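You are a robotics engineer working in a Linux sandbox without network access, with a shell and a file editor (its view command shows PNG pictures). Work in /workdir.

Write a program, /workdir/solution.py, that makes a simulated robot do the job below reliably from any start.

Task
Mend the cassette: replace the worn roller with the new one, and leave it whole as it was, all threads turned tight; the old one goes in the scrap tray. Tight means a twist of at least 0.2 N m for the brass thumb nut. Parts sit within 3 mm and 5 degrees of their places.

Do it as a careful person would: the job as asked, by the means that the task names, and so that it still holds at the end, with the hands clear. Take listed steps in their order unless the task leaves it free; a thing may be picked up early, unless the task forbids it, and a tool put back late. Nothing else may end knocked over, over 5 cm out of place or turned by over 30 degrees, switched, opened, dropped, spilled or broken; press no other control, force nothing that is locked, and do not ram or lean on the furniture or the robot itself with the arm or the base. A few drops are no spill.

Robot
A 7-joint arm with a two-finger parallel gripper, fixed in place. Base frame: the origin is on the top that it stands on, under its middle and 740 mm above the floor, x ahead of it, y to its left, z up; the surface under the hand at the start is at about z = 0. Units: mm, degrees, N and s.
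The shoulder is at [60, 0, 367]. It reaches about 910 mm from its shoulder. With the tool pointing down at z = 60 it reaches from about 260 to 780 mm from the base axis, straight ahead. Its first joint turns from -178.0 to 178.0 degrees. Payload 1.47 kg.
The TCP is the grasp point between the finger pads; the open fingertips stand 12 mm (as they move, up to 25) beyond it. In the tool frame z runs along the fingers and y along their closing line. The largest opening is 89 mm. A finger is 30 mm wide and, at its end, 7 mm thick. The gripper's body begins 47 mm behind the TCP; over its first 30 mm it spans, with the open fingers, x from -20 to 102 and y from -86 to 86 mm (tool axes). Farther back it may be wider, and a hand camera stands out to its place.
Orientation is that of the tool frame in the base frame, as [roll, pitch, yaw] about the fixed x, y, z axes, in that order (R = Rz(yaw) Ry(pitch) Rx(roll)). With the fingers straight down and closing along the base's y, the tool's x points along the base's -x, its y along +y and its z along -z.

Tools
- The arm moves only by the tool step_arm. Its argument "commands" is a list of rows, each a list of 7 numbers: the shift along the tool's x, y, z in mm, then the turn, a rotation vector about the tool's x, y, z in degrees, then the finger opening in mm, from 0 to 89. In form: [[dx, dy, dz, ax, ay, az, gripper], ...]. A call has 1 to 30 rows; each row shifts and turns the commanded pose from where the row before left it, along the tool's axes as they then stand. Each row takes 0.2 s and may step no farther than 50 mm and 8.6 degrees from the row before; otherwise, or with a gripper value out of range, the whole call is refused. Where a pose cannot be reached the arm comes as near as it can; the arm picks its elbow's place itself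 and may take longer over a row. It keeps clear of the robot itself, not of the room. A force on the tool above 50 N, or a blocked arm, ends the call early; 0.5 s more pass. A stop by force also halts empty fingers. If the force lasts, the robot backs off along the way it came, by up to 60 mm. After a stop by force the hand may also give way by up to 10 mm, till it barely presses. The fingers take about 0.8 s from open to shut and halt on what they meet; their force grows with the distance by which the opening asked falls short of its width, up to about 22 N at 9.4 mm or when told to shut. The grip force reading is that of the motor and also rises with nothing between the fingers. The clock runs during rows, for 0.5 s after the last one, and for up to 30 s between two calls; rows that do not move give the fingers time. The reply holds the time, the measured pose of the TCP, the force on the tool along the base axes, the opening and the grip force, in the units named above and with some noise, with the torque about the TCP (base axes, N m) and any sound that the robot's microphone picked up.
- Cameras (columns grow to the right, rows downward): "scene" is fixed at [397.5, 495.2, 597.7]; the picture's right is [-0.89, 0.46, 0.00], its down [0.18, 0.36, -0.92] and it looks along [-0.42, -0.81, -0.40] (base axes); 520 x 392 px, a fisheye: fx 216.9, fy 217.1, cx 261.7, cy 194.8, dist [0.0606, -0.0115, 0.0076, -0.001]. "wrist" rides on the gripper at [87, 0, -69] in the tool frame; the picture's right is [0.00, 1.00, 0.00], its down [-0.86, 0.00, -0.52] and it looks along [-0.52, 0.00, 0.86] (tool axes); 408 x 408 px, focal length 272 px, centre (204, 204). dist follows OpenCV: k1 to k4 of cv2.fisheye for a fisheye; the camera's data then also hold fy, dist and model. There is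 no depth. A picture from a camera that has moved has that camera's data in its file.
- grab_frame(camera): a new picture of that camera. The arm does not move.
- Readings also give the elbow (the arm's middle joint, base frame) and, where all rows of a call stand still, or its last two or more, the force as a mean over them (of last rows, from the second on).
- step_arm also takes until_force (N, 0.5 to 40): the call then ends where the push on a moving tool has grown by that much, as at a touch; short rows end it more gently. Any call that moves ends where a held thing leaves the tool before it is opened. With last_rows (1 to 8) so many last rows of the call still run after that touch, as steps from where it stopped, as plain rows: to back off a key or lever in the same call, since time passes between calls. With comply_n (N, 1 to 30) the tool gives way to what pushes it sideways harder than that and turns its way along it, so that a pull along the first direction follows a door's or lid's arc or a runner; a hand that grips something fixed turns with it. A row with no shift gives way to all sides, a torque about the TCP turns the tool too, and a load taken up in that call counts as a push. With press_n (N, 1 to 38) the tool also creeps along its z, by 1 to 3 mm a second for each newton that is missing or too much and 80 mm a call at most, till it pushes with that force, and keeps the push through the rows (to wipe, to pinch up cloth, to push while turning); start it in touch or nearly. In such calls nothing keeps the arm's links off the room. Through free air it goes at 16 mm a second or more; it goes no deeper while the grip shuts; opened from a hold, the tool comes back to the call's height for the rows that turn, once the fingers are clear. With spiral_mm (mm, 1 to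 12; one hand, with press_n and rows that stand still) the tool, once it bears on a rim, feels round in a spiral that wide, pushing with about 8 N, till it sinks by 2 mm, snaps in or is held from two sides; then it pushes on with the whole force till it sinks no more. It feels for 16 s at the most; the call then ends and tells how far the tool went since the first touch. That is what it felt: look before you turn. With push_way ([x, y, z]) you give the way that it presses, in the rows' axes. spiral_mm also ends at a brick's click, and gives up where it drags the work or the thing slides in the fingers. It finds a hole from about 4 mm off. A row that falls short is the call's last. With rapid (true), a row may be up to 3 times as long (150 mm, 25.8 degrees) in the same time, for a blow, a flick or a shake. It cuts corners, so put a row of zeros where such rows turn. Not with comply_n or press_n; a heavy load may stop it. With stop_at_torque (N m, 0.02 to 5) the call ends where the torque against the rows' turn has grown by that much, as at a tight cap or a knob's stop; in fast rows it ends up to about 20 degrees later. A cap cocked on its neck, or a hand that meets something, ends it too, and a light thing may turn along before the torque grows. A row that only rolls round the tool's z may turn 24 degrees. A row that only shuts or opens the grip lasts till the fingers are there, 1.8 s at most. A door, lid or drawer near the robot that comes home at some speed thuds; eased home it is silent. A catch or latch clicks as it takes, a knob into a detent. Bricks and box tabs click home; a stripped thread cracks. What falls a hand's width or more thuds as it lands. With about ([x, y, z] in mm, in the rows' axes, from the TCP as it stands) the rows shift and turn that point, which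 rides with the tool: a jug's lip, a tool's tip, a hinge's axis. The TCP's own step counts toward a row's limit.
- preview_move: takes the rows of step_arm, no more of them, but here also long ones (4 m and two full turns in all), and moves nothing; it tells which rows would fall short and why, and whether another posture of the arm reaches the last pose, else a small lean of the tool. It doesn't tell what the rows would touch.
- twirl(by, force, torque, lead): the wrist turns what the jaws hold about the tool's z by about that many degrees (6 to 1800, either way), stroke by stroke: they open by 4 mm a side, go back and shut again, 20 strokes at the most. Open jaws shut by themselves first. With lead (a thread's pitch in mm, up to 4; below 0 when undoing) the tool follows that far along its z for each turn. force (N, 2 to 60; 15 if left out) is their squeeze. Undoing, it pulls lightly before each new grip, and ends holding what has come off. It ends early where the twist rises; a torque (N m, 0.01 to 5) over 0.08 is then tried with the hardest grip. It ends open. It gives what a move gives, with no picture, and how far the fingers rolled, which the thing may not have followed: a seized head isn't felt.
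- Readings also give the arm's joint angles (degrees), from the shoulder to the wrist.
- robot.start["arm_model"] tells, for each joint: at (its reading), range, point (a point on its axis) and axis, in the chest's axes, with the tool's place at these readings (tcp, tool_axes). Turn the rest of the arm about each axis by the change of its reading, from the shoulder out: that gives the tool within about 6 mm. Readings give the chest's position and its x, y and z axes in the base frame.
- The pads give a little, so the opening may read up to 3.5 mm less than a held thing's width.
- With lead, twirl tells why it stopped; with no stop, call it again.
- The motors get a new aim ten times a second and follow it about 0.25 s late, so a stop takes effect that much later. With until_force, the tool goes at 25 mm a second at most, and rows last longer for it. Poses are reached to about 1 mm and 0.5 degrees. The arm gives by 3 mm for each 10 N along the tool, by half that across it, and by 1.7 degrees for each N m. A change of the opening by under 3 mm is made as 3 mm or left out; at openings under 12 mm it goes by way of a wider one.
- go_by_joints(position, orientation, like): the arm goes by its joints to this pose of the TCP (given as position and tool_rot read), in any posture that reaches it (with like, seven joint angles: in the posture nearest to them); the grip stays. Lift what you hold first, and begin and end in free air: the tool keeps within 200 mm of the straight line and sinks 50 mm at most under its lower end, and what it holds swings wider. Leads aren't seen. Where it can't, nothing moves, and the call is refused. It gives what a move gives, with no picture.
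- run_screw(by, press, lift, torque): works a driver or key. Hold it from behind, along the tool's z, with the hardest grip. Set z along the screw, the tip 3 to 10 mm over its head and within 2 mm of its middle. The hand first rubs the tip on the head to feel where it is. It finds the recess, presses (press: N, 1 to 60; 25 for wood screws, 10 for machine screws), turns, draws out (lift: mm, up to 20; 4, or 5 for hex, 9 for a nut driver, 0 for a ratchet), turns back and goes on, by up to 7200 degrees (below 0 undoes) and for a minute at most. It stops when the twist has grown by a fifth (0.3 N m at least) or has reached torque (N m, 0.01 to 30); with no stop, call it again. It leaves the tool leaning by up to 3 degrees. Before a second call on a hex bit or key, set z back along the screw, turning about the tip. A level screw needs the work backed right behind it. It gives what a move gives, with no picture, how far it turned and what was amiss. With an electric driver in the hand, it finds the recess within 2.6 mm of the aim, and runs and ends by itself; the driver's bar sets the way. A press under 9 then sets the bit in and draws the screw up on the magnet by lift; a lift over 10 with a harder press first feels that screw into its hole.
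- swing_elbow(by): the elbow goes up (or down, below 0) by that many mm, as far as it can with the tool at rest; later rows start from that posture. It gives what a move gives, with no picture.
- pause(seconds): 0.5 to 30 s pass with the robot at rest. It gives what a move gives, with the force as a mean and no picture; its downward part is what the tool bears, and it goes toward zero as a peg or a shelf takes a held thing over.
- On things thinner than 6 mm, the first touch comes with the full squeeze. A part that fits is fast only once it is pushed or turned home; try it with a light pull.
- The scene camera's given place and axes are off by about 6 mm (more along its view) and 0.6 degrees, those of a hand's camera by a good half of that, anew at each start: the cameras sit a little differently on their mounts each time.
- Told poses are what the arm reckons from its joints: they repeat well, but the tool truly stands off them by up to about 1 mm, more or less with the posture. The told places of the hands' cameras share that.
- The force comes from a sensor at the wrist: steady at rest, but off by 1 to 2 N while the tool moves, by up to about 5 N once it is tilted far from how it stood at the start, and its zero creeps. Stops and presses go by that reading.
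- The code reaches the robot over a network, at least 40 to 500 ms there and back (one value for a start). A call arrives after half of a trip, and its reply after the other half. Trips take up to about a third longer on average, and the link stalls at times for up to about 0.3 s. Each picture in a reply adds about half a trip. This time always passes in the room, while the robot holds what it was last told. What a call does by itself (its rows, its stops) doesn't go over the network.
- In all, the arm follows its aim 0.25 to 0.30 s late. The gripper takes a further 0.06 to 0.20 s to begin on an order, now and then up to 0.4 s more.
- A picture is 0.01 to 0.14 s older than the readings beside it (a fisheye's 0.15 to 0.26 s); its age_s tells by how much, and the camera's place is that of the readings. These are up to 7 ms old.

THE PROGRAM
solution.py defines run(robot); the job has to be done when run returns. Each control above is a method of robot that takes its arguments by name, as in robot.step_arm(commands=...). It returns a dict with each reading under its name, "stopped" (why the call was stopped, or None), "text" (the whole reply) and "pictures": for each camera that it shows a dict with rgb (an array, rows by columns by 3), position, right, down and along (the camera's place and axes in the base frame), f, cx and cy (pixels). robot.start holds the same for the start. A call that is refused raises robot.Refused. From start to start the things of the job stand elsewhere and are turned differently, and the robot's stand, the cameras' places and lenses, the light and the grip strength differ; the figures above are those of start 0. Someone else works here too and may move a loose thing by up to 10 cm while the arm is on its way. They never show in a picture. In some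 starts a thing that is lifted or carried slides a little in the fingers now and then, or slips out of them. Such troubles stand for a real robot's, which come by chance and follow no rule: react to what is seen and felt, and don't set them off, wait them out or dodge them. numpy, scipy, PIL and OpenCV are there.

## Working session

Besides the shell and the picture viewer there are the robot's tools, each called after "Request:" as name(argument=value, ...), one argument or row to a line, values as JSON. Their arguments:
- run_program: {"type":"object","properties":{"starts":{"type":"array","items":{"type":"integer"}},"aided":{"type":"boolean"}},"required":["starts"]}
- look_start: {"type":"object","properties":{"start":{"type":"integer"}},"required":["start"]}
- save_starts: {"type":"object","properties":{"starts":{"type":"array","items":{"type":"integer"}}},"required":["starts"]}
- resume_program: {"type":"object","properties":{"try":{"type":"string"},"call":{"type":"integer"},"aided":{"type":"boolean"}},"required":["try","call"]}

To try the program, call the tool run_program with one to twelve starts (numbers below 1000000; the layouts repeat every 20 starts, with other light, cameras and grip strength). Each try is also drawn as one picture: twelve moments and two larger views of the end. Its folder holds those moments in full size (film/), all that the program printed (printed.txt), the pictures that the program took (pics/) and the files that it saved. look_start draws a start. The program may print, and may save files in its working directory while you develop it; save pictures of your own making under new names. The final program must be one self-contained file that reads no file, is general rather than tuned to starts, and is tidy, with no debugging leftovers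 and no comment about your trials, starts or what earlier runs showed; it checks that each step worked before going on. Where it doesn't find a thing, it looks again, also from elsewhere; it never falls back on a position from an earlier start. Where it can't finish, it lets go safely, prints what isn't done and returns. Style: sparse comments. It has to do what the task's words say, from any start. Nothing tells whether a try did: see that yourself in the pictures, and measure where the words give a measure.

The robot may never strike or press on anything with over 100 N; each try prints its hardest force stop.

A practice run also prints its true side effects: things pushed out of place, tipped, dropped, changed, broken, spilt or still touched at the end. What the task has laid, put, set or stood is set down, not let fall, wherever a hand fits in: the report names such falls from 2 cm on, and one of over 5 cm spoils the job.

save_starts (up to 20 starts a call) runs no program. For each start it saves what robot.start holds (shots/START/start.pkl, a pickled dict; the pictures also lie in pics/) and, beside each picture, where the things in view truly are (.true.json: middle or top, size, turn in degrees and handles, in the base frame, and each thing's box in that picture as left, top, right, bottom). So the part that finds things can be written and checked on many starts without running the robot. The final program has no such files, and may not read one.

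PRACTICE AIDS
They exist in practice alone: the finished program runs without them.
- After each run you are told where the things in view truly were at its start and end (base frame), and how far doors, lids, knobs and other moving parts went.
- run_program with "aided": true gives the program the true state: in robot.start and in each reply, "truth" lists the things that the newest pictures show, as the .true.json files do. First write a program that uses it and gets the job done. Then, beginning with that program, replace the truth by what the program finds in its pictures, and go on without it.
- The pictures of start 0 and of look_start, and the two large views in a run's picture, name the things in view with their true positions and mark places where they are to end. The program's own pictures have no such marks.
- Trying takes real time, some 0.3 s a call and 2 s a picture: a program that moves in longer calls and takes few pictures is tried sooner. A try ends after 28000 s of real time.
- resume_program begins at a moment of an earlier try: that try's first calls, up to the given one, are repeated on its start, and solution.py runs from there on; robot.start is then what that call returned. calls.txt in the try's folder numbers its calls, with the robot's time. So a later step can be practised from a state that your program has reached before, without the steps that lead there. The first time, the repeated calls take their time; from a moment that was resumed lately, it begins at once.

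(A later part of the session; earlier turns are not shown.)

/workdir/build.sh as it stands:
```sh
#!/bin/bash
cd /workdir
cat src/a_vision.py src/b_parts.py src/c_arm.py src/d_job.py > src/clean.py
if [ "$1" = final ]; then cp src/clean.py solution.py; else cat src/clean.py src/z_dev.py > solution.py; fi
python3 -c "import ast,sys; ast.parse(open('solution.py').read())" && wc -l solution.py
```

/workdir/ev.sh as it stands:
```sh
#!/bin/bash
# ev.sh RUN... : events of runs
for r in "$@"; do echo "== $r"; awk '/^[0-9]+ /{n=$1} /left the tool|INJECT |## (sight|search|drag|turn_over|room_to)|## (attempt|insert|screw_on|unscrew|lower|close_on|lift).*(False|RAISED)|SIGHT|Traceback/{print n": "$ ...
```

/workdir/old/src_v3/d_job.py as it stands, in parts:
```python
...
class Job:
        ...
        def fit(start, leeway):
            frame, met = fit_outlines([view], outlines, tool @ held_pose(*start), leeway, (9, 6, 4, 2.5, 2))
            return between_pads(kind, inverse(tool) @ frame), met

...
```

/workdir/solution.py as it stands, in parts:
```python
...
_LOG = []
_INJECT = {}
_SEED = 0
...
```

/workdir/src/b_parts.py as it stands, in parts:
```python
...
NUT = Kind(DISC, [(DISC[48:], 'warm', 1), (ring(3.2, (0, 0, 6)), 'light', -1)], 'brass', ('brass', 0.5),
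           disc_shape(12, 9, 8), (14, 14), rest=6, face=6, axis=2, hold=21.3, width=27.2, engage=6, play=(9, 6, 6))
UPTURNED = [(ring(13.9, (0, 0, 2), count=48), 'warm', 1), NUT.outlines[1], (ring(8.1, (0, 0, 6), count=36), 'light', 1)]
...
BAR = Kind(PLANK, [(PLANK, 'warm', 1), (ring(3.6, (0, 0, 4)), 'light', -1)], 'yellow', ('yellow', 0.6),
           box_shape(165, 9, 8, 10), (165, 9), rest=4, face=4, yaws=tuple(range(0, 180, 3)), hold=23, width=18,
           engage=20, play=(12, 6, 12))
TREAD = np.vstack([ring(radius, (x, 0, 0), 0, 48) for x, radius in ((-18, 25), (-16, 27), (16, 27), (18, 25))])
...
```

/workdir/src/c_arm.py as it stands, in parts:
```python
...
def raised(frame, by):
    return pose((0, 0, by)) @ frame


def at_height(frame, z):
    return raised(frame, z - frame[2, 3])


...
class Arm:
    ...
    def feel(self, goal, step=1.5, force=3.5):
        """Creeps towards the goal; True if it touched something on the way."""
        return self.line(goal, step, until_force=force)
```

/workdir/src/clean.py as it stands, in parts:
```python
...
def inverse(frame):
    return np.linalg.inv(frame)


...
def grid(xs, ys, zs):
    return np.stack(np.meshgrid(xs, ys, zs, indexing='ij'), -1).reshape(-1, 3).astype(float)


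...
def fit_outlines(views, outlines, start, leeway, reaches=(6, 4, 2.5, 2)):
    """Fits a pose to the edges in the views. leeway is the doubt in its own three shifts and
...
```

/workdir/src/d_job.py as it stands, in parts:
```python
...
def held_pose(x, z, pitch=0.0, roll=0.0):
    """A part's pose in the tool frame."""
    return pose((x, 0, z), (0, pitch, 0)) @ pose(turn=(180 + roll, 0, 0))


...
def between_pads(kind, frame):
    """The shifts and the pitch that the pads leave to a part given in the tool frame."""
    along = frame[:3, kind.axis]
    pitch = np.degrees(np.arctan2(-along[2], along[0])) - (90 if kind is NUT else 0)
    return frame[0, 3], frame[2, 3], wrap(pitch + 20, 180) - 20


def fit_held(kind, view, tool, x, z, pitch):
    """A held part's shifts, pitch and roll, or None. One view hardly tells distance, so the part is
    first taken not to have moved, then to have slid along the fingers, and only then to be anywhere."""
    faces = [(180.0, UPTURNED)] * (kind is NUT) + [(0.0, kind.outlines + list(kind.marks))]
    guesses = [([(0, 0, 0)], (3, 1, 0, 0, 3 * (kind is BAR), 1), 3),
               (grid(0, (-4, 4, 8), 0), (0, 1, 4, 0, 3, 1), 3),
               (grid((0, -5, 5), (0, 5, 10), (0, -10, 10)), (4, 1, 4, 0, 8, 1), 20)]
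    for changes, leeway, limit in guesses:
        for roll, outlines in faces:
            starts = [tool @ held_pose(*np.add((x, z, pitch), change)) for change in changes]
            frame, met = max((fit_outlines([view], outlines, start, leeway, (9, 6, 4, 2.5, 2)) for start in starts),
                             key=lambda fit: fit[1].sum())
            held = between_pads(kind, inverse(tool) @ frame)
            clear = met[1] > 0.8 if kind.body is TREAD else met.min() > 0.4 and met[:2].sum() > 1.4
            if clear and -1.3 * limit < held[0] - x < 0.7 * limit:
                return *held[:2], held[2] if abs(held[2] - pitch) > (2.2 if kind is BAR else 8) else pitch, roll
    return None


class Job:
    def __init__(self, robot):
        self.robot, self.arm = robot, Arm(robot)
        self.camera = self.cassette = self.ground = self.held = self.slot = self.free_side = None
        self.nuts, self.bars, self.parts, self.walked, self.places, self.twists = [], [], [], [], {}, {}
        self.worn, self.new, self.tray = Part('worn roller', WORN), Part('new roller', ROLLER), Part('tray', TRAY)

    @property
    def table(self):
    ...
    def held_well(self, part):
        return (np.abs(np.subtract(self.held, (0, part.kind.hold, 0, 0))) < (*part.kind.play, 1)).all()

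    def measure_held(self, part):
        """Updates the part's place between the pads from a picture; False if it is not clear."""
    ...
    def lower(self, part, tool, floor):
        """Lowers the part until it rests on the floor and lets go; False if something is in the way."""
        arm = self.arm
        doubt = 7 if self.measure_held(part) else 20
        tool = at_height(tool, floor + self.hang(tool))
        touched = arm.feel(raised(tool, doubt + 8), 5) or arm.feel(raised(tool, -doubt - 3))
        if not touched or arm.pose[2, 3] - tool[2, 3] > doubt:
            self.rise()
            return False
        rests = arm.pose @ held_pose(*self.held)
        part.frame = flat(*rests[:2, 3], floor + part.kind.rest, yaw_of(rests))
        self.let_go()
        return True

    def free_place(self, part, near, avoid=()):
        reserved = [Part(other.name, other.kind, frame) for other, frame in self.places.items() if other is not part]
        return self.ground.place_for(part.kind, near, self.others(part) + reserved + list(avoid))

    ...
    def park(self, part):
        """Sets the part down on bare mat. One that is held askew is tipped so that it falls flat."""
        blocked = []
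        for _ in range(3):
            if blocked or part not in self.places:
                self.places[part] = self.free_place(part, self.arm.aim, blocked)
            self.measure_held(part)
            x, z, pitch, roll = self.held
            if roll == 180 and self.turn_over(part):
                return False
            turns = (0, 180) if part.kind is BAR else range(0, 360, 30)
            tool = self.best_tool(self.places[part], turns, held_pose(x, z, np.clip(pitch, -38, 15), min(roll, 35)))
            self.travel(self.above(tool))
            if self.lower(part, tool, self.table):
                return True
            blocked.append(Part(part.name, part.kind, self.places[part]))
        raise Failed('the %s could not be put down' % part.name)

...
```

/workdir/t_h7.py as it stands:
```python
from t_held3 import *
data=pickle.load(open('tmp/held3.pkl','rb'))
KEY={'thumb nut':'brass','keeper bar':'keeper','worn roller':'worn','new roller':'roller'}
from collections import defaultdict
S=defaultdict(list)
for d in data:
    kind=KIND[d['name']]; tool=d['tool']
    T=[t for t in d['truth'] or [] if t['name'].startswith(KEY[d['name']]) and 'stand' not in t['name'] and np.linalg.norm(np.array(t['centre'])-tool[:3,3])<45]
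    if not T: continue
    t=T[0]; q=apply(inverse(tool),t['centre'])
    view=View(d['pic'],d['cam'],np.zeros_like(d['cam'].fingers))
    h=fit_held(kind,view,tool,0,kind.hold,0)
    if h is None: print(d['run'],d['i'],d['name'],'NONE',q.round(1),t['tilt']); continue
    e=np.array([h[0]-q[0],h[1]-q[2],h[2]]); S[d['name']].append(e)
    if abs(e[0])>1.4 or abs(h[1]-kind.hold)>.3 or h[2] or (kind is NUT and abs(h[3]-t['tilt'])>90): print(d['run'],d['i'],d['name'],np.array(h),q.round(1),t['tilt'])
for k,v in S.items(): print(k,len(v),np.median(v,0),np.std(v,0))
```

View /workdir/tmp/m.png

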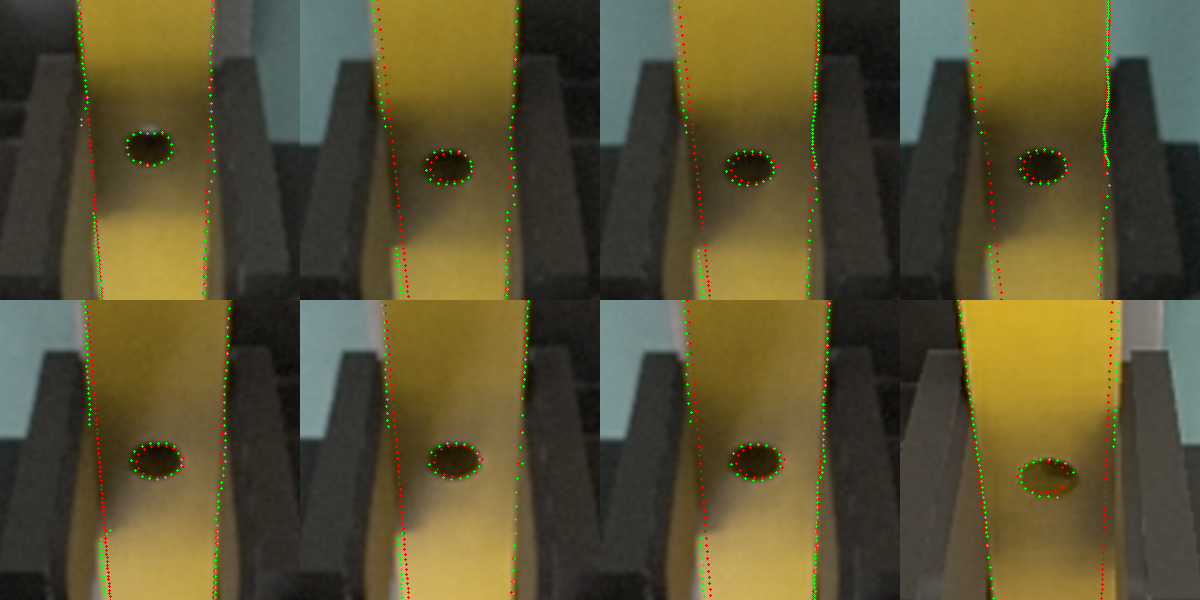

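```bash
cd /workdir && python3 - <<'EOF'
def sub(path, old, new):
    s=open(path).read()
    assert s.count(old)==1, (path, old)
    open(path,'w').write(s.replace(old,new))
D='src/d_job.py'; C='src/c_arm.py'; B='src/b_parts.py'
s=open(D).read()
a=s.index('def fit_held'); b=s.index('class Job:')
s=s[:a]+'''def fit_held(kind, view, tool, x, z, pitch):
    """A held part's shifts, pitch and roll, or None. One view hardly tells distance, so the part is
    first taken not to have moved, then to have slid along the fingers, and only then to be anywhere."""
    faces = [(180.0, UPTURNED)] * (kind is NUT) + [(0.0, kind.outlines + list(kind.marks))]
    guesses = [([(0, 0, 0)], (3, 1, 0, 0, 3 * (kind is BAR), 1), 3),
               (grid(0, (-4, 4, 8), 0), (0, 1, 4, 0, 3, 1), 3),
               (grid((0, -5, 5), (-5, 0, 5, 10), (0, -10, 10)), (4, 1, 4, 0, 8, 1), 20)]
    best, best_met = None, 0.0
    for level, (changes, leeway, limit) in enumerate(guesses):
        for roll, outlines in faces:
            starts = [tool @ held_pose(*np.add((x, z, pitch), change)) for change in changes]
            frame, met = max((fit_outlines([view], outlines, start, leeway, (9, 6, 4, 2.5, 2)) for start in starts),
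                             key=lambda fit: fit[1].sum())
            held = between_pads(kind, inverse(tool) @ frame)
            clear = met[1] > 0.8 if kind.body is TREAD else met.min() > 0.4 and met[:2].sum() > 1.4
            if clear and -1.3 * limit < held[0] - x < 0.7 * limit and met.mean() - 0.04 * level > best_met:
                turned = abs(held[2] - pitch) > (2.2 if kind is BAR else 8)
                best, best_met = (*held[:2], held[2] if turned else pitch, roll), met.mean() - 0.04 * level
                if met[1] > 0.9:
                    return best
    return best


'''+s[b:]
open(D,'w').write(s)
sub(D,'''        touched = arm.feel(raised(tool, doubt + 8), 5) or arm.feel(raised(tool, -doubt - 3))
''','''        touched = arm.feel(raised(tool, doubt + 8), 5) or arm.feel(at_height(tool, floor + 15))
''')
sub(D,'''        blocked = []
        for _ in range(3):
            if blocked or part not in self.places:
                self.places[part] = self.free_place(part, self.arm.aim, blocked)
            self.measure_held(part)
''','''        blocked = [copy(part)] if self.held[1] < part.kind.hold - 2.5 else []
        for _ in range(4):
            self.places[part] = self.free_place(part, self.places.get(part, self.arm.aim), blocked)
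            self.measure_held(part)
''')
sub(D,'''        return (np.abs(np.subtract(self.held, (0, part.kind.hold, 0, 0))) < (*part.kind.play, 1)).all()
''','''        off = np.subtract(self.held, (0, part.kind.hold, 0, 0))
        return (np.abs(off) < (*part.kind.play, 1)).all() and (part.kind is not BAR or off[1] > -3.5)
''')
EOF
./build.sh && python3 t_h7.py | grep -v "thumb nut \[.* 21.3 " | cut -c1-120
```

```text
1569 solution.py
013_start12 144 worn roller [ 0.   14.49  0.    0.  ] [-0.7  0.1 14.5] 0
013_start19 127 keeper bar [ 0.   21.52  0.    0.  ] [-0.4 -0.3 22. ] 0
014_start0 127 keeper bar [ 0.   22.51  0.    0.  ] [-0.3 -0.5 23.7] 0
014_start0 143 worn roller [-1.08 16.47  0.    0.  ] [-0.3  0.3 16.4] 6
014_start10 143 worn roller [-1.54 18.05  0.    0.  ] [-0.8 -0.5 15.6] 2
014_start12 144 worn roller [-1.1  16.86  0.    0.  ] [-0.4  0.5 16.6] 1
014_start12 251 new roller [-1.3 16.1  0.   0. ] [-1.5  0.1 16.1] 79
014_start19 143 worn roller [-0.   15.98  0.    0.  ] [ 0.9  0.  15.4] 0
014_start2 127 keeper bar [ 0.   22.12  0.    0.  ] [-0.6  0.1 23.9] 0
014_start2 230 new roller [-1.8  16.38  0.    0.  ] [-2.4 -0.1 17. ] 79
014_start2 231 new roller [-0.72 15.    0.    0.  ] [-2.4 -0.1 17. ] 79
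014_start2 247 new roller [-0.   15.84  0.    0.  ] [-1.4 -0.2 16.5] 79
014_start2 248 new roller [-1.14 16.3   0.    0.  ] [-1.4 -0.2 16.5] 79
014_start6 88 thumb nut [ 0.   14.73  0.    0.  ] [-0.2 -0.2 15.2] 0
014_start6 147 keeper bar [-0.   21.62  0.    0.  ] [-0.2  0.1 23.2] 0
016_start10 147 worn roller [-0.   16.02  0.    0.  ] [-0.5  0.  16.2] 0
016_start10 152 worn roller NONE [-18.8  -0.8  24.9] 27
016_start10 159 worn roller NONE [-20.5  -2.4  28.4] 29
016_start2 143 worn roller [ 0.   16.69  0.    0.  ] [ 0.4  0.5 15.9] 1
018_start6 134 keeper bar [ 0.09 23.    0.    0.  ] [-1.6  0.4 24.2] 0
018_start6 157 worn roller [-1.05 15.    0.    0.  ] [ 0.6  0.1 13.8] 1
018_start6 202 keeper bar [ 0.42 23.    0.    0.  ] [-1.8  0.2 25.8] 0
018_start6 206 keeper bar [ 0.5 23.   0.   0. ] [-1.2  0.3 25.1] 0
018_start6 210 keeper bar [ 0.35 23.    0.    0.  ] [-1.6  0.2 25.3] 0
018_start10 152 worn roller [ 0.   15.68  0.    0.  ] [-0.7 -0.7 16.5] 1
018_start10 158 worn roller [-2.64 18.76  0.    0.  ] [-1.6 -0.5 16.5] 1
018_start10 180 new roller [ 0.   15.41  0.    0.  ] [-1.1 -0.2 16.1] 82
018_start2 148 worn roller [ 0.   15.82  0.    0.  ] [-0.3 -0.3 16. ] 2
020_start5 129 keeper bar [ 0.   22.42  0.    0.  ] [ 0.3  0.5 23.6] 0
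020_start5 169 worn roller [ 0.   15.54  0.    0.  ] [ 0.5  0.1 16.3] 0
020_start5 173 worn roller [ 0.   18.14  0.    0.  ] [ 2.   0.4 16.1] 0
020_start5 209 keeper bar [-0.9 23.   0.   0. ] [ 0.7  0.8 22.7] 0
020_start5 217 keeper bar [-0.72 23.    0.    0.  ] [ 0.9  0.5 23.1] 0
021_start5 182 worn roller [ 0.   16.92  0.    0.  ] [ 1.1  0.1 16.5] 0
021_start5 237 keeper bar [ 4.29 15.33  0.    0.  ] [ 3.2  0.1 16.8] 2
021_start5 239 keeper bar [ 3.82 15.63  0.    0.  ] [ 4.   0.5 16.9] 2
021_start5 241 keeper bar [ 3.78 15.95  0.    0.  ] [ 3.7 -0.8 17.9] 0
021_start5 245 keeper bar [ 3.87 16.05  3.39  0.  ] [ 3.8  0.5 16.7] 2
021_start5 247 keeper bar [ 3.72 15.5   3.42  0.  ] [ 3.2 -0.2 16.4] 2
021_start0 180 worn roller [-0.   15.36  0.    0.  ] [-0.6 -0.4 16.1] 1
021_start0 184 worn roller [ 0.   16.04  0.    0.  ] [ 0.  -0.1 16. ] 7
021_start0 241 keeper bar [ 3.11 17.76  0.    0.  ] [ 1.7  1.  18.8] 1
021_start0 245 keeper bar [ 2.94 17.86  0.    0.  ] [ 2.1 -0.1 18.7] 4
021_start0 249 keeper bar [ 2.99 17.65  0.    0.  ] [ 2.3 -0.3 19.2] 4
021_start0 253 keeper bar [ 3.13 17.77  0.    0.  ] [ 1.3  0.1 19.2] 4
021_start0 257 keeper bar [ 3.26 17.54  0.    0.  ] [ 2.2  0.6 19. ] 4
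021_start0 261 keeper bar [ 3.13 17.41  0.    0.  ] [ 2.   0.2 18.9] 4
021_start0 265 keeper bar [ 3.27 17.19  0.    0.  ] [ 1.5  0.1 18.8] 4
021_start0 269 keeper bar [ 2.74 18.04  0.    0.  ] [ 1.9  0.1 19.3] 4
021_start0 273 keeper bar [-2.12 23.    0.    0.  ] [ 2.4  0.1 19.1] 0
021_start0 278 keeper bar [ 3.11 17.26  0.    0.  ] [ 2.1  0.  18.7] 0
021_start0 280 keeper bar [ 2.56 18.16  0.    0.  ] [ 2.  -0.9 19.5] 0
021_start0 349 keeper bar [ 2.52 17.24  0.    0.  ] [ 1.1  0.1 18.7] 2
021_start0 353 keeper bar [ 2.71 17.2   0.    0.  ] [ 2.  -0.2 18.7] 4
021_start0 357 keeper bar [ 2.34 17.38  0.    0.  ] [ 1.6 -0.3 18.9] 4
021_start0 361 keeper bar [ 2.5  17.49  0.    0.  ] [ 0.9 -0.  18.7] 4
021_start0 365 keeper bar [ 2.56 17.21  0.    0.  ] [ 1.7  0.6 18.9] 4
021_start0 369 keeper bar [ 3.18 16.87  0.    0.  ] [ 1.6 -0.6 18. ] 0
021_start0 373 keeper bar [ 2.49 17.21  0.    0.  ] [ 1.3  0.2 18.9] 0
021_start0 377 keeper bar [ 2.52 17.12  0.    0.  ] [ 1.   0.1 18.7] 0
021_start0 381 keeper bar [ 2.49 16.62  0.    0.  ] [ 1.5 -0.1 17.6] 0
021_start0 386 keeper bar [ 2.14 17.69  2.23  0.  ] [ 1.5  0.  18.6] 0
021_start0 388 keeper bar [ 0.   19.42  2.66  0.  ] [ 1.9 -0.3 18.2] 0
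021_start0 512 keeper bar [ 2.06 17.39  0.    0.  ] [ 0.8  0.6 18.4] 2
021_start12 151 keeper bar [-5.54 23.67  0.    0.  ] [-5.9  0.3 24.8] 1
021_start12 274 keeper bar [ 0.   25.23 23.9   0.  ] [ 0.8 -0.2 25.3] 156
021_start12 277 keeper bar [ 2.24 24.32 36.48  0.  ] [ 0.7 -0.  26.5] 158
021_start15 186 worn roller [ 0.   15.85  0.    0.  ] [ 0.1 -0.4 16.2] 1
021_start15 205 new roller [-0.   14.69  0.    0.  ] [-1.1  0.6 16.1] 88
021_start15 237 keeper bar [ 1.83 16.22  2.23  0.  ] [ 1.1 -0.1 17.2] 2
021_start15 239 keeper bar [ 2.23 17.01  2.38  0.  ] [ 1.7 -0.2 17.7] 2
021_start15 241 keeper bar [ 1.82 17.4   2.35  0.  ] [ 1.3 -0.6 17.4] 0
thumb nut 207 [-0.64 -0.29  0.  ] [0.79 0.66 0.  ]
keeper bar 154 [ 0.16 -0.7   0.  ] [0.86 0.76 3.52]
worn roller 30 [-0.14 -0.2   0.  ] [0.67 0.94 0.  ]
new roller 45 [ 0.04 -0.62  0.  ] [0.65 0.51 0.  ]
```

```bash
cd /workdir && ./build.sh && sed -i "s/^_INJECT = {}/_INJECT = {'nut': 0.6, 'bar': 0.6, 'roller': 0.0}/" solution.py
```

```text
1569 solution.py
```

Request:
run_program(
  starts=[1,3,4,7,8],
  aided=true,
)

```text
start 1: the program ran to its end; ended at 945 s after 480 calls; force stops 0; side effects: none; picture: runs/022_start1/film.png
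truly, at the start (base frame, mm): roller middle [280.0, 580.0, 44.0], turned -90.0 degrees; roller middle [280.0, 500.0, 44.0], turned -90.0 degrees; roller middle [338.0, 153.0, 27.0], turned 135.0 degrees; roller middle [280.0, 300.0, 44.0], turned -90.0 degrees; keeper bar middle [248.0, 440.0, 54.0], turned -90.0 degrees; keeper bar middle [312.0, 440.0, 54.0], turned -90.0 degrees; brass thumb nut middle [248.0, 440.0, 64.0], turned -90.0 degrees; brass thumb nut middle [312.0, 440.0, 64.0], turned -90.0 degrees; worn roller middle [280.0, 380.0, 44.0], turned -90.0 degrees; scrap tray top [260.0, 740.0, 4.0], turned -90.0 degrees; roller stand middle [240.0, 150.0, 20.0], turned -90.0 degrees; leaflet middle [529.0, 458.0, 133.0], turned -81.0 degrees
truly, at the end (base frame, mm): roller middle [280.0, 580.0, 44.0], turned -90.0 degrees; roller middle [280.0, 500.0, 44.0], turned -90.0 degrees; roller middle [280.0, 379.0, 44.0], turned 90.0 degrees; roller middle [280.0, 300.0, 44.0], turned -90.0 degrees; keeper bar middle [248.0, 441.0, 54.0], turned -90.0 degrees; keeper bar middle [312.0, 441.0, 54.0], turned -90.0 degrees; brass thumb nut middle [248.0, 440.0, 64.0], turned 25.0 degrees; brass thumb nut middle [312.0, 440.0, 64.0], turned -1.0 degrees; worn roller middle [259.0, 738.0, 31.0], turned -90.0 degrees; scrap tray top [260.0, 740.0, 4.0], turned -90.0 degrees; leaflet middle [529.0, 458.0, 133.0], turned -81.0 degrees; scrap tray middle [260.0, 740.0, 20.0], turned -90.0 degrees; roller stand middle [240.0, 150.0, 20.0], turned -90.0 degrees
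Done. Twists: 0.26 and 0.26 N m.

start 3: the program ran to its end; ended at 928 s after 444 calls; force stops 0; side effects: none; picture: runs/022_start3/film.png
truly, at the start (base frame, mm): roller middle [608.0, 212.0, 44.0], turned -135.0 degrees; roller middle [552.0, 155.0, 44.0], turned -135.0 degrees; roller middle [332.0, -127.0, 27.0], turned 174.0 degrees; roller middle [410.0, 14.0, 44.0], turned -135.0 degrees; keeper bar middle [487.0, 136.0, 54.0], turned -135.0 degrees; keeper bar middle [532.0, 90.0, 54.0], turned -135.0 degrees; brass thumb nut middle [487.0, 136.0, 64.0], turned -135.0 degrees; brass thumb nut middle [532.0, 90.0, 64.0], turned -135.0 degrees; worn roller middle [467.0, 71.0, 44.0], turned -135.0 degrees; scrap tray top [707.0, 339.0, 4.0], turned -135.0 degrees; leaflet middle [623.0, -110.0, 133.0], turned -133.0 degrees; roller stand middle [276.0, -64.0, 20.0], turned -135.0 degrees
truly, at the end (base frame, mm): roller middle [608.0, 212.0, 44.0], turned -135.0 degrees; roller middle [552.0, 155.0, 44.0], turned -135.0 degrees; roller middle [468.0, 71.0, 44.0], turned -135.0 degrees; roller middle [410.0, 14.0, 44.0], turned -135.0 degrees; keeper bar middle [486.0, 136.0, 54.0], turned -135.0 degrees; keeper bar middle [532.0, 91.0, 54.0], turned -135.0 degrees; brass thumb nut middle [487.0, 136.0, 64.0], turned -78.0 degrees; brass thumb nut middle [532.0, 90.0, 64.0], turned -30.0 degrees; worn roller middle [708.0, 338.0, 31.0], turned -135.0 degrees; scrap tray top [707.0, 339.0, 4.0], turned -135.0 degrees; scrap tray middle [707.0, 339.0, 20.0], turned -135.0 degrees; leaflet middle [623.0, -110.0, 133.0], turned -133.0 degrees; roller stand middle [276.0, -64.0, 20.0], turned -135.0 degrees
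Done. Twists: 0.29 and 0.29 N m.

start 4: the program ran to its end; ended at 808 s after 532 calls; force stops 0; side effects: none; picture: runs/022_start4/film.png
truly, at the start (base frame, mm): roller middle [330.0, 530.0, 44.0], turned -90.0 degrees; roller middle [330.0, 450.0, 44.0], turned -90.0 degrees; roller middle [431.0, 200.0, 27.0], turned 72.0 degrees; roller middle [330.0, 250.0, 44.0], turned -90.0 degrees; keeper bar middle [298.0, 390.0, 54.0], turned -90.0 degrees; keeper bar middle [362.0, 390.0, 54.0], turned -90.0 degrees; brass thumb nut middle [298.0, 390.0, 64.0], turned -90.0 degrees; brass thumb nut middle [362.0, 390.0, 64.0], turned -90.0 degrees; worn roller middle [330.0, 330.0, 44.0], turned -90.0 degrees; scrap tray top [310.0, 690.0, 4.0], turned -90.0 degrees
truly, at the end (base frame, mm): roller middle [330.0, 530.0, 44.0], turned -90.0 degrees; roller middle [330.0, 450.0, 44.0], turned -90.0 degrees; roller middle [431.0, 200.0, 27.0], turned 72.0 degrees; roller middle [330.0, 250.0, 44.0], turned -90.0 degrees; keeper bar middle [100.0, 415.0, 4.0], turned -90.0 degrees; keeper bar middle [355.0, 391.0, 59.0], turned -90.0 degrees; brass thumb nut middle [214.0, 391.0, 6.0], turned -15.0 degrees; brass thumb nut middle [204.0, 450.0, 6.0], turned 137.0 degrees; worn roller middle [330.0, 330.0, 44.0], turned -90.0 degrees; scrap tray top [310.0, 690.0, 4.0], turned -90.0 degrees; leaflet middle [605.0, 406.0, 133.0], turned -85.0 degrees; roller stand middle [290.0, 100.0, 20.0], turned -90.0 degrees; scrap tray middle [310.0, 690.0, 20.0], turned -90.0 degrees
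Stopped: the keeper bar could not be picked up. Not done: take off the keeper bars; put the worn roller in the tray; put in the new roller; put back the keeper bars; screw on the thumb nuts; check the cassette.

start 7: the program ran to its end; ended at 701 s after 417 calls; force stops 1, the hardest at 50 N; side effects: none; picture: runs/022_start7/film.png
truly, at the start (base frame, mm): roller middle [280.0, 480.0, 44.0], turned -90.0 degrees; roller middle [280.0, 400.0, 44.0], turned -90.0 degrees; roller middle [127.0, 476.0, 27.0], turned 22.0 degrees; roller middle [280.0, 200.0, 44.0], turned -90.0 degrees; keeper bar middle [248.0, 340.0, 54.0], turned -90.0 degrees; keeper bar middle [312.0, 340.0, 54.0], turned -90.0 degrees; brass thumb nut middle [248.0, 340.0, 64.0], turned -90.0 degrees; brass thumb nut middle [312.0, 340.0, 64.0], turned -90.0 degrees; worn roller middle [280.0, 280.0, 44.0], turned -90.0 degrees; scrap tray top [260.0, 640.0, 4.0], turned -90.0 degrees; leaflet middle [563.0, 382.0, 133.0], turned -85.0 degrees
truly, at the end (base frame, mm): roller middle [280.0, 480.0, 44.0], turned -90.0 degrees; roller middle [280.0, 400.0, 44.0], turned -90.0 degrees; roller middle [127.0, 476.0, 27.0], turned 22.0 degrees; roller middle [280.0, 200.0, 44.0], turned -90.0 degrees; keeper bar middle [-10.0, 424.0, 4.0], turned -90.0 degrees; keeper bar middle [305.0, 338.0, 59.0], turned -90.0 degrees; brass thumb nut middle [153.0, 368.0, 6.0], turned -12.0 degrees; brass thumb nut middle [88.0, 371.0, 6.0], turned -164.0 degrees; worn roller middle [280.0, 280.0, 44.0], turned -90.0 degrees; scrap tray top [260.0, 640.0, 4.0], turned -90.0 degrees; leaflet middle [563.0, 382.0, 133.0], turned -85.0 degrees; roller stand middle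 [240.0, 50.0, 20.0], turned -90.0 degrees; scrap tray middle [260.0, 640.0, 20.0], turned -90.0 degrees
Stopped: the keeper bar could not be picked up. Not done: take off the keeper bars; put the worn roller in the tray; put in the new roller; put back the keeper bars; screw on the thumb nuts; check the cassette.

start 8: the program ran to its end; ended at 353 s after 209 calls; force stops 1, the hardest at 81 N; side effects: none; picture: runs/022_start8/film.png
truly, at the start (base frame, mm): roller middle [280.0, 480.0, 44.0], turned -90.0 degrees; roller middle [280.0, 400.0, 44.0], turned -90.0 degrees; roller middle [427.0, 33.0, 27.0], turned -2.0 degrees; roller middle [280.0, 200.0, 44.0], turned -90.0 degrees; keeper bar middle [248.0, 340.0, 54.0], turned -90.0 degrees; keeper bar middle [312.0, 340.0, 54.0], turned -90.0 degrees; brass thumb nut middle [248.0, 340.0, 64.0], turned -90.0 degrees; brass thumb nut middle [312.0, 340.0, 64.0], turned -90.0 degrees; worn roller middle [280.0, 280.0, 44.0], turned -90.0 degrees; scrap tray top [260.0, 640.0, 4.0], turned -90.0 degrees; leaflet middle [498.0, 420.0, 133.0], turned -84.0 degrees; roller stand middle [240.0, 50.0, 20.0], turned -90.0 degrees; scrap tray middle [260.0, 640.0, 20.0], turned -90.0 degrees
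truly, at the end (base frame, mm): roller middle [280.0, 480.0, 44.0], turned -90.0 degrees; roller middle [280.0, 400.0, 44.0], turned -90.0 degrees; roller middle [427.0, 33.0, 27.0], turned -2.0 degrees; roller middle [280.0, 200.0, 44.0], turned -90.0 degrees; keeper bar middle [248.0, 340.0, 54.0], turned -90.0 degrees; keeper bar middle [312.0, 340.0, 54.0], turned -90.0 degrees; brass thumb nut middle [312.0, 340.0, 64.0], turned -90.0 degrees; worn roller middle [280.0, 280.0, 44.0], turned -90.0 degrees; scrap tray top [260.0, 640.0, 4.0], turned -90.0 degrees; leaflet middle [498.0, 420.0, 133.0], turned -84.0 degrees
Stopped: the arm could not get where it had to. Not done: take off the thumb nuts; take off the keeper bars; put the worn roller in the tray; put in the new roller; put back the keeper bars; screw on the thumb nuts; check the cassette.
```

```bash
cd /workdir && W=140 ./ev.sh 022_start1 022_start3 022_start4 022_start7 022_start8 | sed -E 's/ held \(.*//' | awk '{k=$0; sub(/^[0-9]+: */,"",k); if (k!=p) print; p=k}' | head -150
```

```text
== 022_start1
67: INJECT thumb nut off at [-0. 63. 88.]
71:   ## attempt (thumb nut) -> False
83:   ## sight (thumb nut) -> <[ 86.7 449.6  11.1] y179.5 X[-0.86  0.01 -0.51] Z[-0.51  0.08  0.86]>
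83: SIGHT 83 thumb nut truth [([11.0, 193.0, 6.0], -86, 0)] err [-0.3, -0.4, 5.1]
93:   ## sight (thumb nut) -> <[ 87.1 449.6  10.6] y-0.1 X[ 0.84 -0.   -0.54] Z[ 0.54 -0.02  0.84]>
93: SIGHT 93 thumb nut truth [([11.0, 193.0, 6.0], -86, 0)] err [0.1, -0.4, 4.6]
238:   ## close_on (keeper bar) -> False
355: INJECT thumb nut on at [ -5. 115.  47.]
357:   ## lift (thumb nut) RAISED Dropped()
359:   ## attempt (thumb nut) -> False
369:   ## sight (thumb nut) -> <[164.3 434.5  10.1] y-44.7 X[ 0.61 -0.6  -0.52] Z[ 0.42 -0.32  0.85]>
369: SIGHT 369 thumb nut truth [([-5.0, 116.0, 6.0], -87, 0)] err [0.3, -0.5, 4.1]
376:   ## insert (thumb nut) -> False
376:   ## screw_on (thumb nut) -> False
381:   ## attempt (thumb nut) -> False
== 022_start3
119: INJECT keeper bar off at [-0. 82. 87.]
123:   ## attempt (keeper bar) -> False
134:   ## sight (keeper bar) -> <[450.9 169.5   4.4] y44.8>
134: SIGHT 134 keeper bar truth [([-1.0, 82.0, 4.0], -180, 0)] err [0.9, -0.5, 0.4]
314: INJECT thumb nut on at [  0. 126.  88.]
316:   ## insert (thumb nut) RAISED Dropped()
316:   ## screw_on (thumb nut) RAISED Dropped()
318:   ## attempt (thumb nut) -> False
328:   ## sight (thumb nut) -> <[424.5 161.4   6.7] y-134.0 X[-0.62 -0.65 -0.44] Z[-0.22 -0.4   0.89]>
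328: SIGHT 328 thumb nut truth [] err []
336:   ## insert (thumb nut) -> False
336:   ## screw_on (thumb nut) -> False
341:   ## attempt (thumb nut) -> False
352:   ## insert (thumb nut) -> False
352:   ## screw_on (thumb nut) -> False
353:   ## room_to_lean (thumb nut) -> <[456.  396.    0.4] y75.0>
381:   ## turn_over (thumb nut) -> True
381:   ## attempt (thumb nut) -> False
== 022_start4
69: INJECT thumb nut off at [ 0. 54. 88.]
73:   ## attempt (thumb nut) -> False
84:   ## sight (thumb nut) -> <[167.4 398.1   9.1] y90.2 X[-0.    0.84 -0.54] Z[-0.05  0.54  0.84]>
84: SIGHT 84 thumb nut truth [([8.0, 161.0, 5.0], -116, 0)] err [-0.6, 0.1, 3.1]
93:   ## sight (thumb nut) -> <[167.8 398.1   9.7] y-44.8 X[ 0.61 -0.61 -0.51] Z[ 0.38 -0.33  0.86]>
93: SIGHT 93 thumb nut truth [([8.0, 161.0, 5.0], -116, 0)] err [-0.2, 0.1, 3.7]
135: INJECT thumb nut off at [26. 35. 88.]
139:   ## attempt (thumb nut) -> False
151:   ## sight (thumb nut) -> <[323.2 409.4  13.9] y145.0 X[-0.61  0.42 -0.67] Z[-0.5   0.46  0.74]>
151: SIGHT 151 thumb nut truth [([19.0, 5.0, 13.0], 48, 180)] err [-0.8, 0.4, -0.1]
161:   ## sight (thumb nut) -> <[323.  409.5  14.8] y-136.3 X[-0.64 -0.62 -0.45] Z[-0.43 -0.19  0.88]>
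161: SIGHT 161 thumb nut truth [([19.0, 5.0, 13.0], 48, 180)] err [-1.0, 0.5, 0.8]
169:   ## drag (thumb nut) -> None
180:   ## sight (thumb nut) -> <[323.7 401.3  15.6] y-57.3 X[ 0.43 -0.67 -0.61] Z[-0.37  0.49 -0.79]>
180: SIGHT 180 thumb nut truth [([12.0, 5.0, 13.0], 48, 180)] err [-0.3, -0.7, 1.6]
187:   ## close_on (thumb nut) -> False
198:   ## sight (thumb nut) -> <[323.3 401.6  15.4] y179.9 X[-0.86  0.   -0.52] Z[-0.52  0.03  0.86]>
198: SIGHT 198 thumb nut truth [([12.0, 5.0, 13.0], 48, 180)] err [-0.7, -0.4, 1.4]
206:   ## drag (thumb nut) -> None
217:   ## sight (thumb nut) -> <[329.  396.9  15.1] y-44.9 X[ 0.61 -0.61 -0.5 ] Z[ 0.36 -0.35  0.86]>
217: SIGHT 217 thumb nut truth [] err []
225:   ## drag (thumb nut) -> None
235:   ## sight (thumb nut) -> <[329.  389.9  15.5] y-1.4 X[ 0.92 -0.02 -0.38] Z[ 0.37 -0.15  0.92]>
235: SIGHT 235 thumb nut truth [([-0.0, -1.0, 13.0], 49, 180)] err [-1.0, -0.1, 1.5]
242:   ## close_on (thumb nut) -> False
253:   ## sight (thumb nut) -> <[329.  389.7  15.9] y89.1 X[ 0.01  0.89 -0.45] Z[0.12 0.44 0.89]>
253: SIGHT 253 thumb nut truth [([-0.0, -1.0, 13.0], 49, 180)] err [-1.0, -0.3, 1.9]
260:   ## drag (thumb nut) -> None
271:   ## sight (thumb nut) -> <[329.5 397.3  15.2] y-135.7 X[-0.64 -0.63 -0.44] Z[-0.38 -0.25  0.89]>
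271: SIGHT 271 thumb nut truth [([7.0, -1.0, 13.0], 49, 180)] err [-0.5, 0.3, 1.2]
279:   ## drag (thumb nut) -> None
289:   ## sight (thumb nut) -> <[329.9 389.8  15.9] y-180.0 X[-0.85 -0.   -0.53] Z[-0.53 -0.    0.85]>
289: SIGHT 289 thumb nut truth [] err []
325: INJECT keeper bar off at [ 3. -8. 86.]
329:   ## attempt (keeper bar) -> False
340:   ## sight (keeper bar) -> <[352.8 389.7  61.6] y-89.8 X[ 0. -1. -0.] Z[-1.   -0.    0.05]>
340: SIGHT 340 keeper bar truth [([1.0, -25.0, 58.0], 180, 90)] err [-1.2, -1.3, 2.6]
350:   ## sight (keeper bar) -> <[353.4 391.6  60.2] y90.1 X[-0.  1.  0.] Z[1.   0.   0.02]>
350: SIGHT 350 keeper bar truth [([1.0, -25.0, 58.0], 180, 90)] err [-0.6, 0.6, 1.2]
359:   ## close_on (keeper bar) -> False
369:   ## sight (keeper bar) -> <[354.6 392.1  60.6] y-90.1 X[-0. -1.  0.] Z[-1.    0.   -0.04]>
369: SIGHT 369 keeper bar truth [([1.0, -26.0, 58.0], 180, 90)] err [-0.4, 1.1, 1.6]
378:   ## close_on (keeper bar) -> False
389:   ## sight (keeper bar) -> <[354.9 391.7  60.4] y89.9 X[ 0.  1. -0.] Z[ 1.   -0.    0.06]>
389: SIGHT 389 keeper bar truth [([1.0, -26.0, 58.0], 180, 90)] err [-0.1, 0.7, 1.4]
396:   ## drag (keeper bar) -> None
406:   ## sight (keeper bar) -> <[354.3 392.   60.6] y89.9 X[ 0.  1. -0.] Z[ 1. -0.  0.]>
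406: SIGHT 406 keeper bar truth [([1.0, -26.0, 58.0], 180, 90)] err [-0.7, 1.0, 1.6]
415:   ## close_on (keeper bar) -> False
425:   ## sight (keeper bar) -> <[354.7 391.3  60.6] y-90.0 X[-0. -1. -0.] Z[-1.    0.   -0.05]>
425: SIGHT 425 keeper bar truth [([1.0, -26.0, 58.0], 180, 90)] err [-0.3, 0.3, 1.6]
434:   ## close_on (keeper bar) -> False
445:   ## sight (keeper bar) -> <[354.6 391.8  60.6] y89.9 X[0. 1. 0.] Z[ 1.   -0.    0.04]>
445: SIGHT 445 keeper bar truth [([1.0, -26.0, 58.0], 180, 90)] err [-0.4, 0.8, 1.6]
452:   ## drag (keeper bar) -> None
462:   ## sight (keeper bar) -> <[354.2 392.3  61. ] y90.0 X[0. 1. 0.] Z[ 1.   -0.   -0.01]>
462: SIGHT 462 keeper bar truth [([1.0, -26.0, 58.0], 180, 90)] err [-0.8, 1.3, 2.0]
471:   ## close_on (keeper bar) -> False
481:   ## sight (keeper bar) -> <[354.5 391.5  60.5] y-90.1 X[-0. -1.  0.] Z[-1.    0.   -0.04]>
481: SIGHT 481 keeper bar truth [([1.0, -26.0, 58.0], 180, 90)] err [-0.5, 0.5, 1.5]
490:   ## close_on (keeper bar) -> False
502:   ## sight (keeper bar) -> <[354.6 391.   60.5] y89.9 X[0. 1. 0.] Z[-1.    0.   -0.03]>
502: SIGHT 502 keeper bar truth [([1.0, -26.0, 58.0], 180, 90)] err [-0.4, -0.0, 1.5]
509:   ## drag (keeper bar) -> None
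519:   ## sight (keeper bar) -> <[354.  392.4  61.3] y89.9 X[ 0.  1. -0.] Z[ 1.   -0.   -0.04]>
519: SIGHT 519 keeper bar truth [([1.0, -26.0, 58.0], 180, 90)] err [-1.0, 1.4, 2.3]
527:   ## close_on (keeper bar) -> False
527:   ## attempt (keeper bar) RAISED Failed('the keeper bar could not be picked up')
== 022_start7
64: INJECT thumb nut off at [-0. 32. 82.]
66:   ## lift (thumb nut) RAISED Dropped()
66:   ## unscrew (thumb nut) RAISED Dropped()
68:   ## attempt (thumb nut) -> False
80:   ## sight (thumb nut) -> <[247.7 339.8  74. ] y180.0 X[-0.84  0.   -0.54] Z[-0.54  0.01  0.84]>
80: SIGHT 80 thumb nut truth [([0.0, 32.0, 70.0], -43, 0)] err [-0.3, -0.2, 4.0]
124: INJECT thumb nut off at [10. 39. 88.]
128:   ## attempt (thumb nut) -> False
139:   ## sight (thumb nut) -> <[117.5 416.5  10.5] y3.4 X[0.9  0.05 0.44] Z[-0.44  0.23  0.87]>
139: SIGHT 139 thumb nut truth [([76.0, 162.0, 6.0], 15, 0)] err [-0.5, 0.5, 4.5]
149:   ## sight (thumb nut) -> <[118.4 416.   10.3] y-44.8 X[ 0.6  -0.59 -0.54] Z[ 0.42 -0.34  0.84]>
149: SIGHT 149 thumb nut truth [([76.0, 162.0, 6.0], 15, 0)] err [0.4, -0.0, 4.3]
156:   ## drag (thumb nut) -> None
166:   ## sight (thumb nut) -> <[118.3 416.5  10. ] y90.0 X[-0.    0.85 -0.53] Z[-0.01  0.53  0.85]>
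166: SIGHT 166 thumb nut truth [([76.0, 162.0, 6.0], 15, 0)] err [0.3, 0.5, 4.0]
188: INJECT keeper bar off at [ 23. 102.  86.]
192:   ## attempt (keeper bar) -> False
202:   ## sight (keeper bar) -> <[185.8 359.7   4.4] y88.8>
202: SIGHT 202 keeper bar truth [([20.0, 95.0, 4.0], 179, 0)] err [0.8, -0.3, 0.4]
223: INJECT keeper bar off at [ -0. -32.  86.]
227:   ## attempt (keeper bar) -> False
237:   ## sight (keeper bar) -> <[304.7 338.3  59.6] y-90.0 X[-0. -1. -0.] Z[-1.    0.   -0.02]>
237: SIGHT 237 keeper bar truth [([-1.0, -24.0, 59.0], -180, 90)] err [0.7, -0.7, 0.6]
245:   ## close_on (keeper bar) -> False
255:   ## sight (keeper bar) -> <[305.3 338.8  59.7] y90.0 X[0. 1. 0.] Z[ 1.   -0.    0.01]>
255: SIGHT 255 keeper bar truth [([-1.0, -25.0, 59.0], -180, 90)] err [0.3, -0.2, 0.7]
263:   ## close_on (keeper bar) -> False
273:   ## sight (keeper bar) -> <[305.5 338.7  59.9] y89.9 X[0. 1. 0.] Z[ 1.   -0.    0.01]>
273: SIGHT 273 keeper bar truth [([-1.0, -25.0, 59.0], -180, 90)] err [0.5, -0.3, 0.9]
280:   ## drag (keeper bar) -> None
291:   ## sight (keeper bar) -> <[305.1 338.6  59.7] y89.9 X[0. 1. 0.] Z[ 1.   -0.   -0.01]>
291: SIGHT 291 keeper bar truth [([-1.0, -25.0, 59.0], -180, 90)] err [0.1, -0.4, 0.7]
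299:   ## close_on (keeper bar) -> False
310:   ## sight (keeper bar) -> <[305.5 338.3  59.5] y89.9 X[0. 1. 0.] Z[ 1.   -0.    0.02]>
310: SIGHT 310 keeper bar truth [([-1.0, -25.0, 59.0], -180, 90)] err [0.5, -0.7, 0.5]
318:   ## close_on (keeper bar) -> False
329:   ## sight (keeper bar) -> <[305.5 338.1  59.8] y90.0 X[-0.  1.  0.] Z[1.   0.   0.02]>
329: SIGHT 329 keeper bar truth [([-1.0, -25.0, 59.0], -180, 90)] err [0.5, -0.9, 0.8]
336:   ## drag (keeper bar) -> None
347:   ## sight (keeper bar) -> <[305.3 338.3  59.9] y90.1 X[-0.  1.  0.] Z[ 1.    0.   -0.01]>
347: SIGHT 347 keeper bar truth [([-2.0, -25.0, 59.0], -180, 90)] err [0.3, 0.3, 0.9]
355:   ## close_on (keeper bar) -> False
366:   ## sight (keeper bar) -> <[305.3 337.5  59.2] y89.9 X[0. 1. 0.] Z[-1.    0.   -0.02]>
366: SIGHT 366 keeper bar truth [([-2.0, -25.0, 59.0], -180, 90)] err [0.3, -0.5, 0.2]
374:   ## close_on (keeper bar) -> False
```

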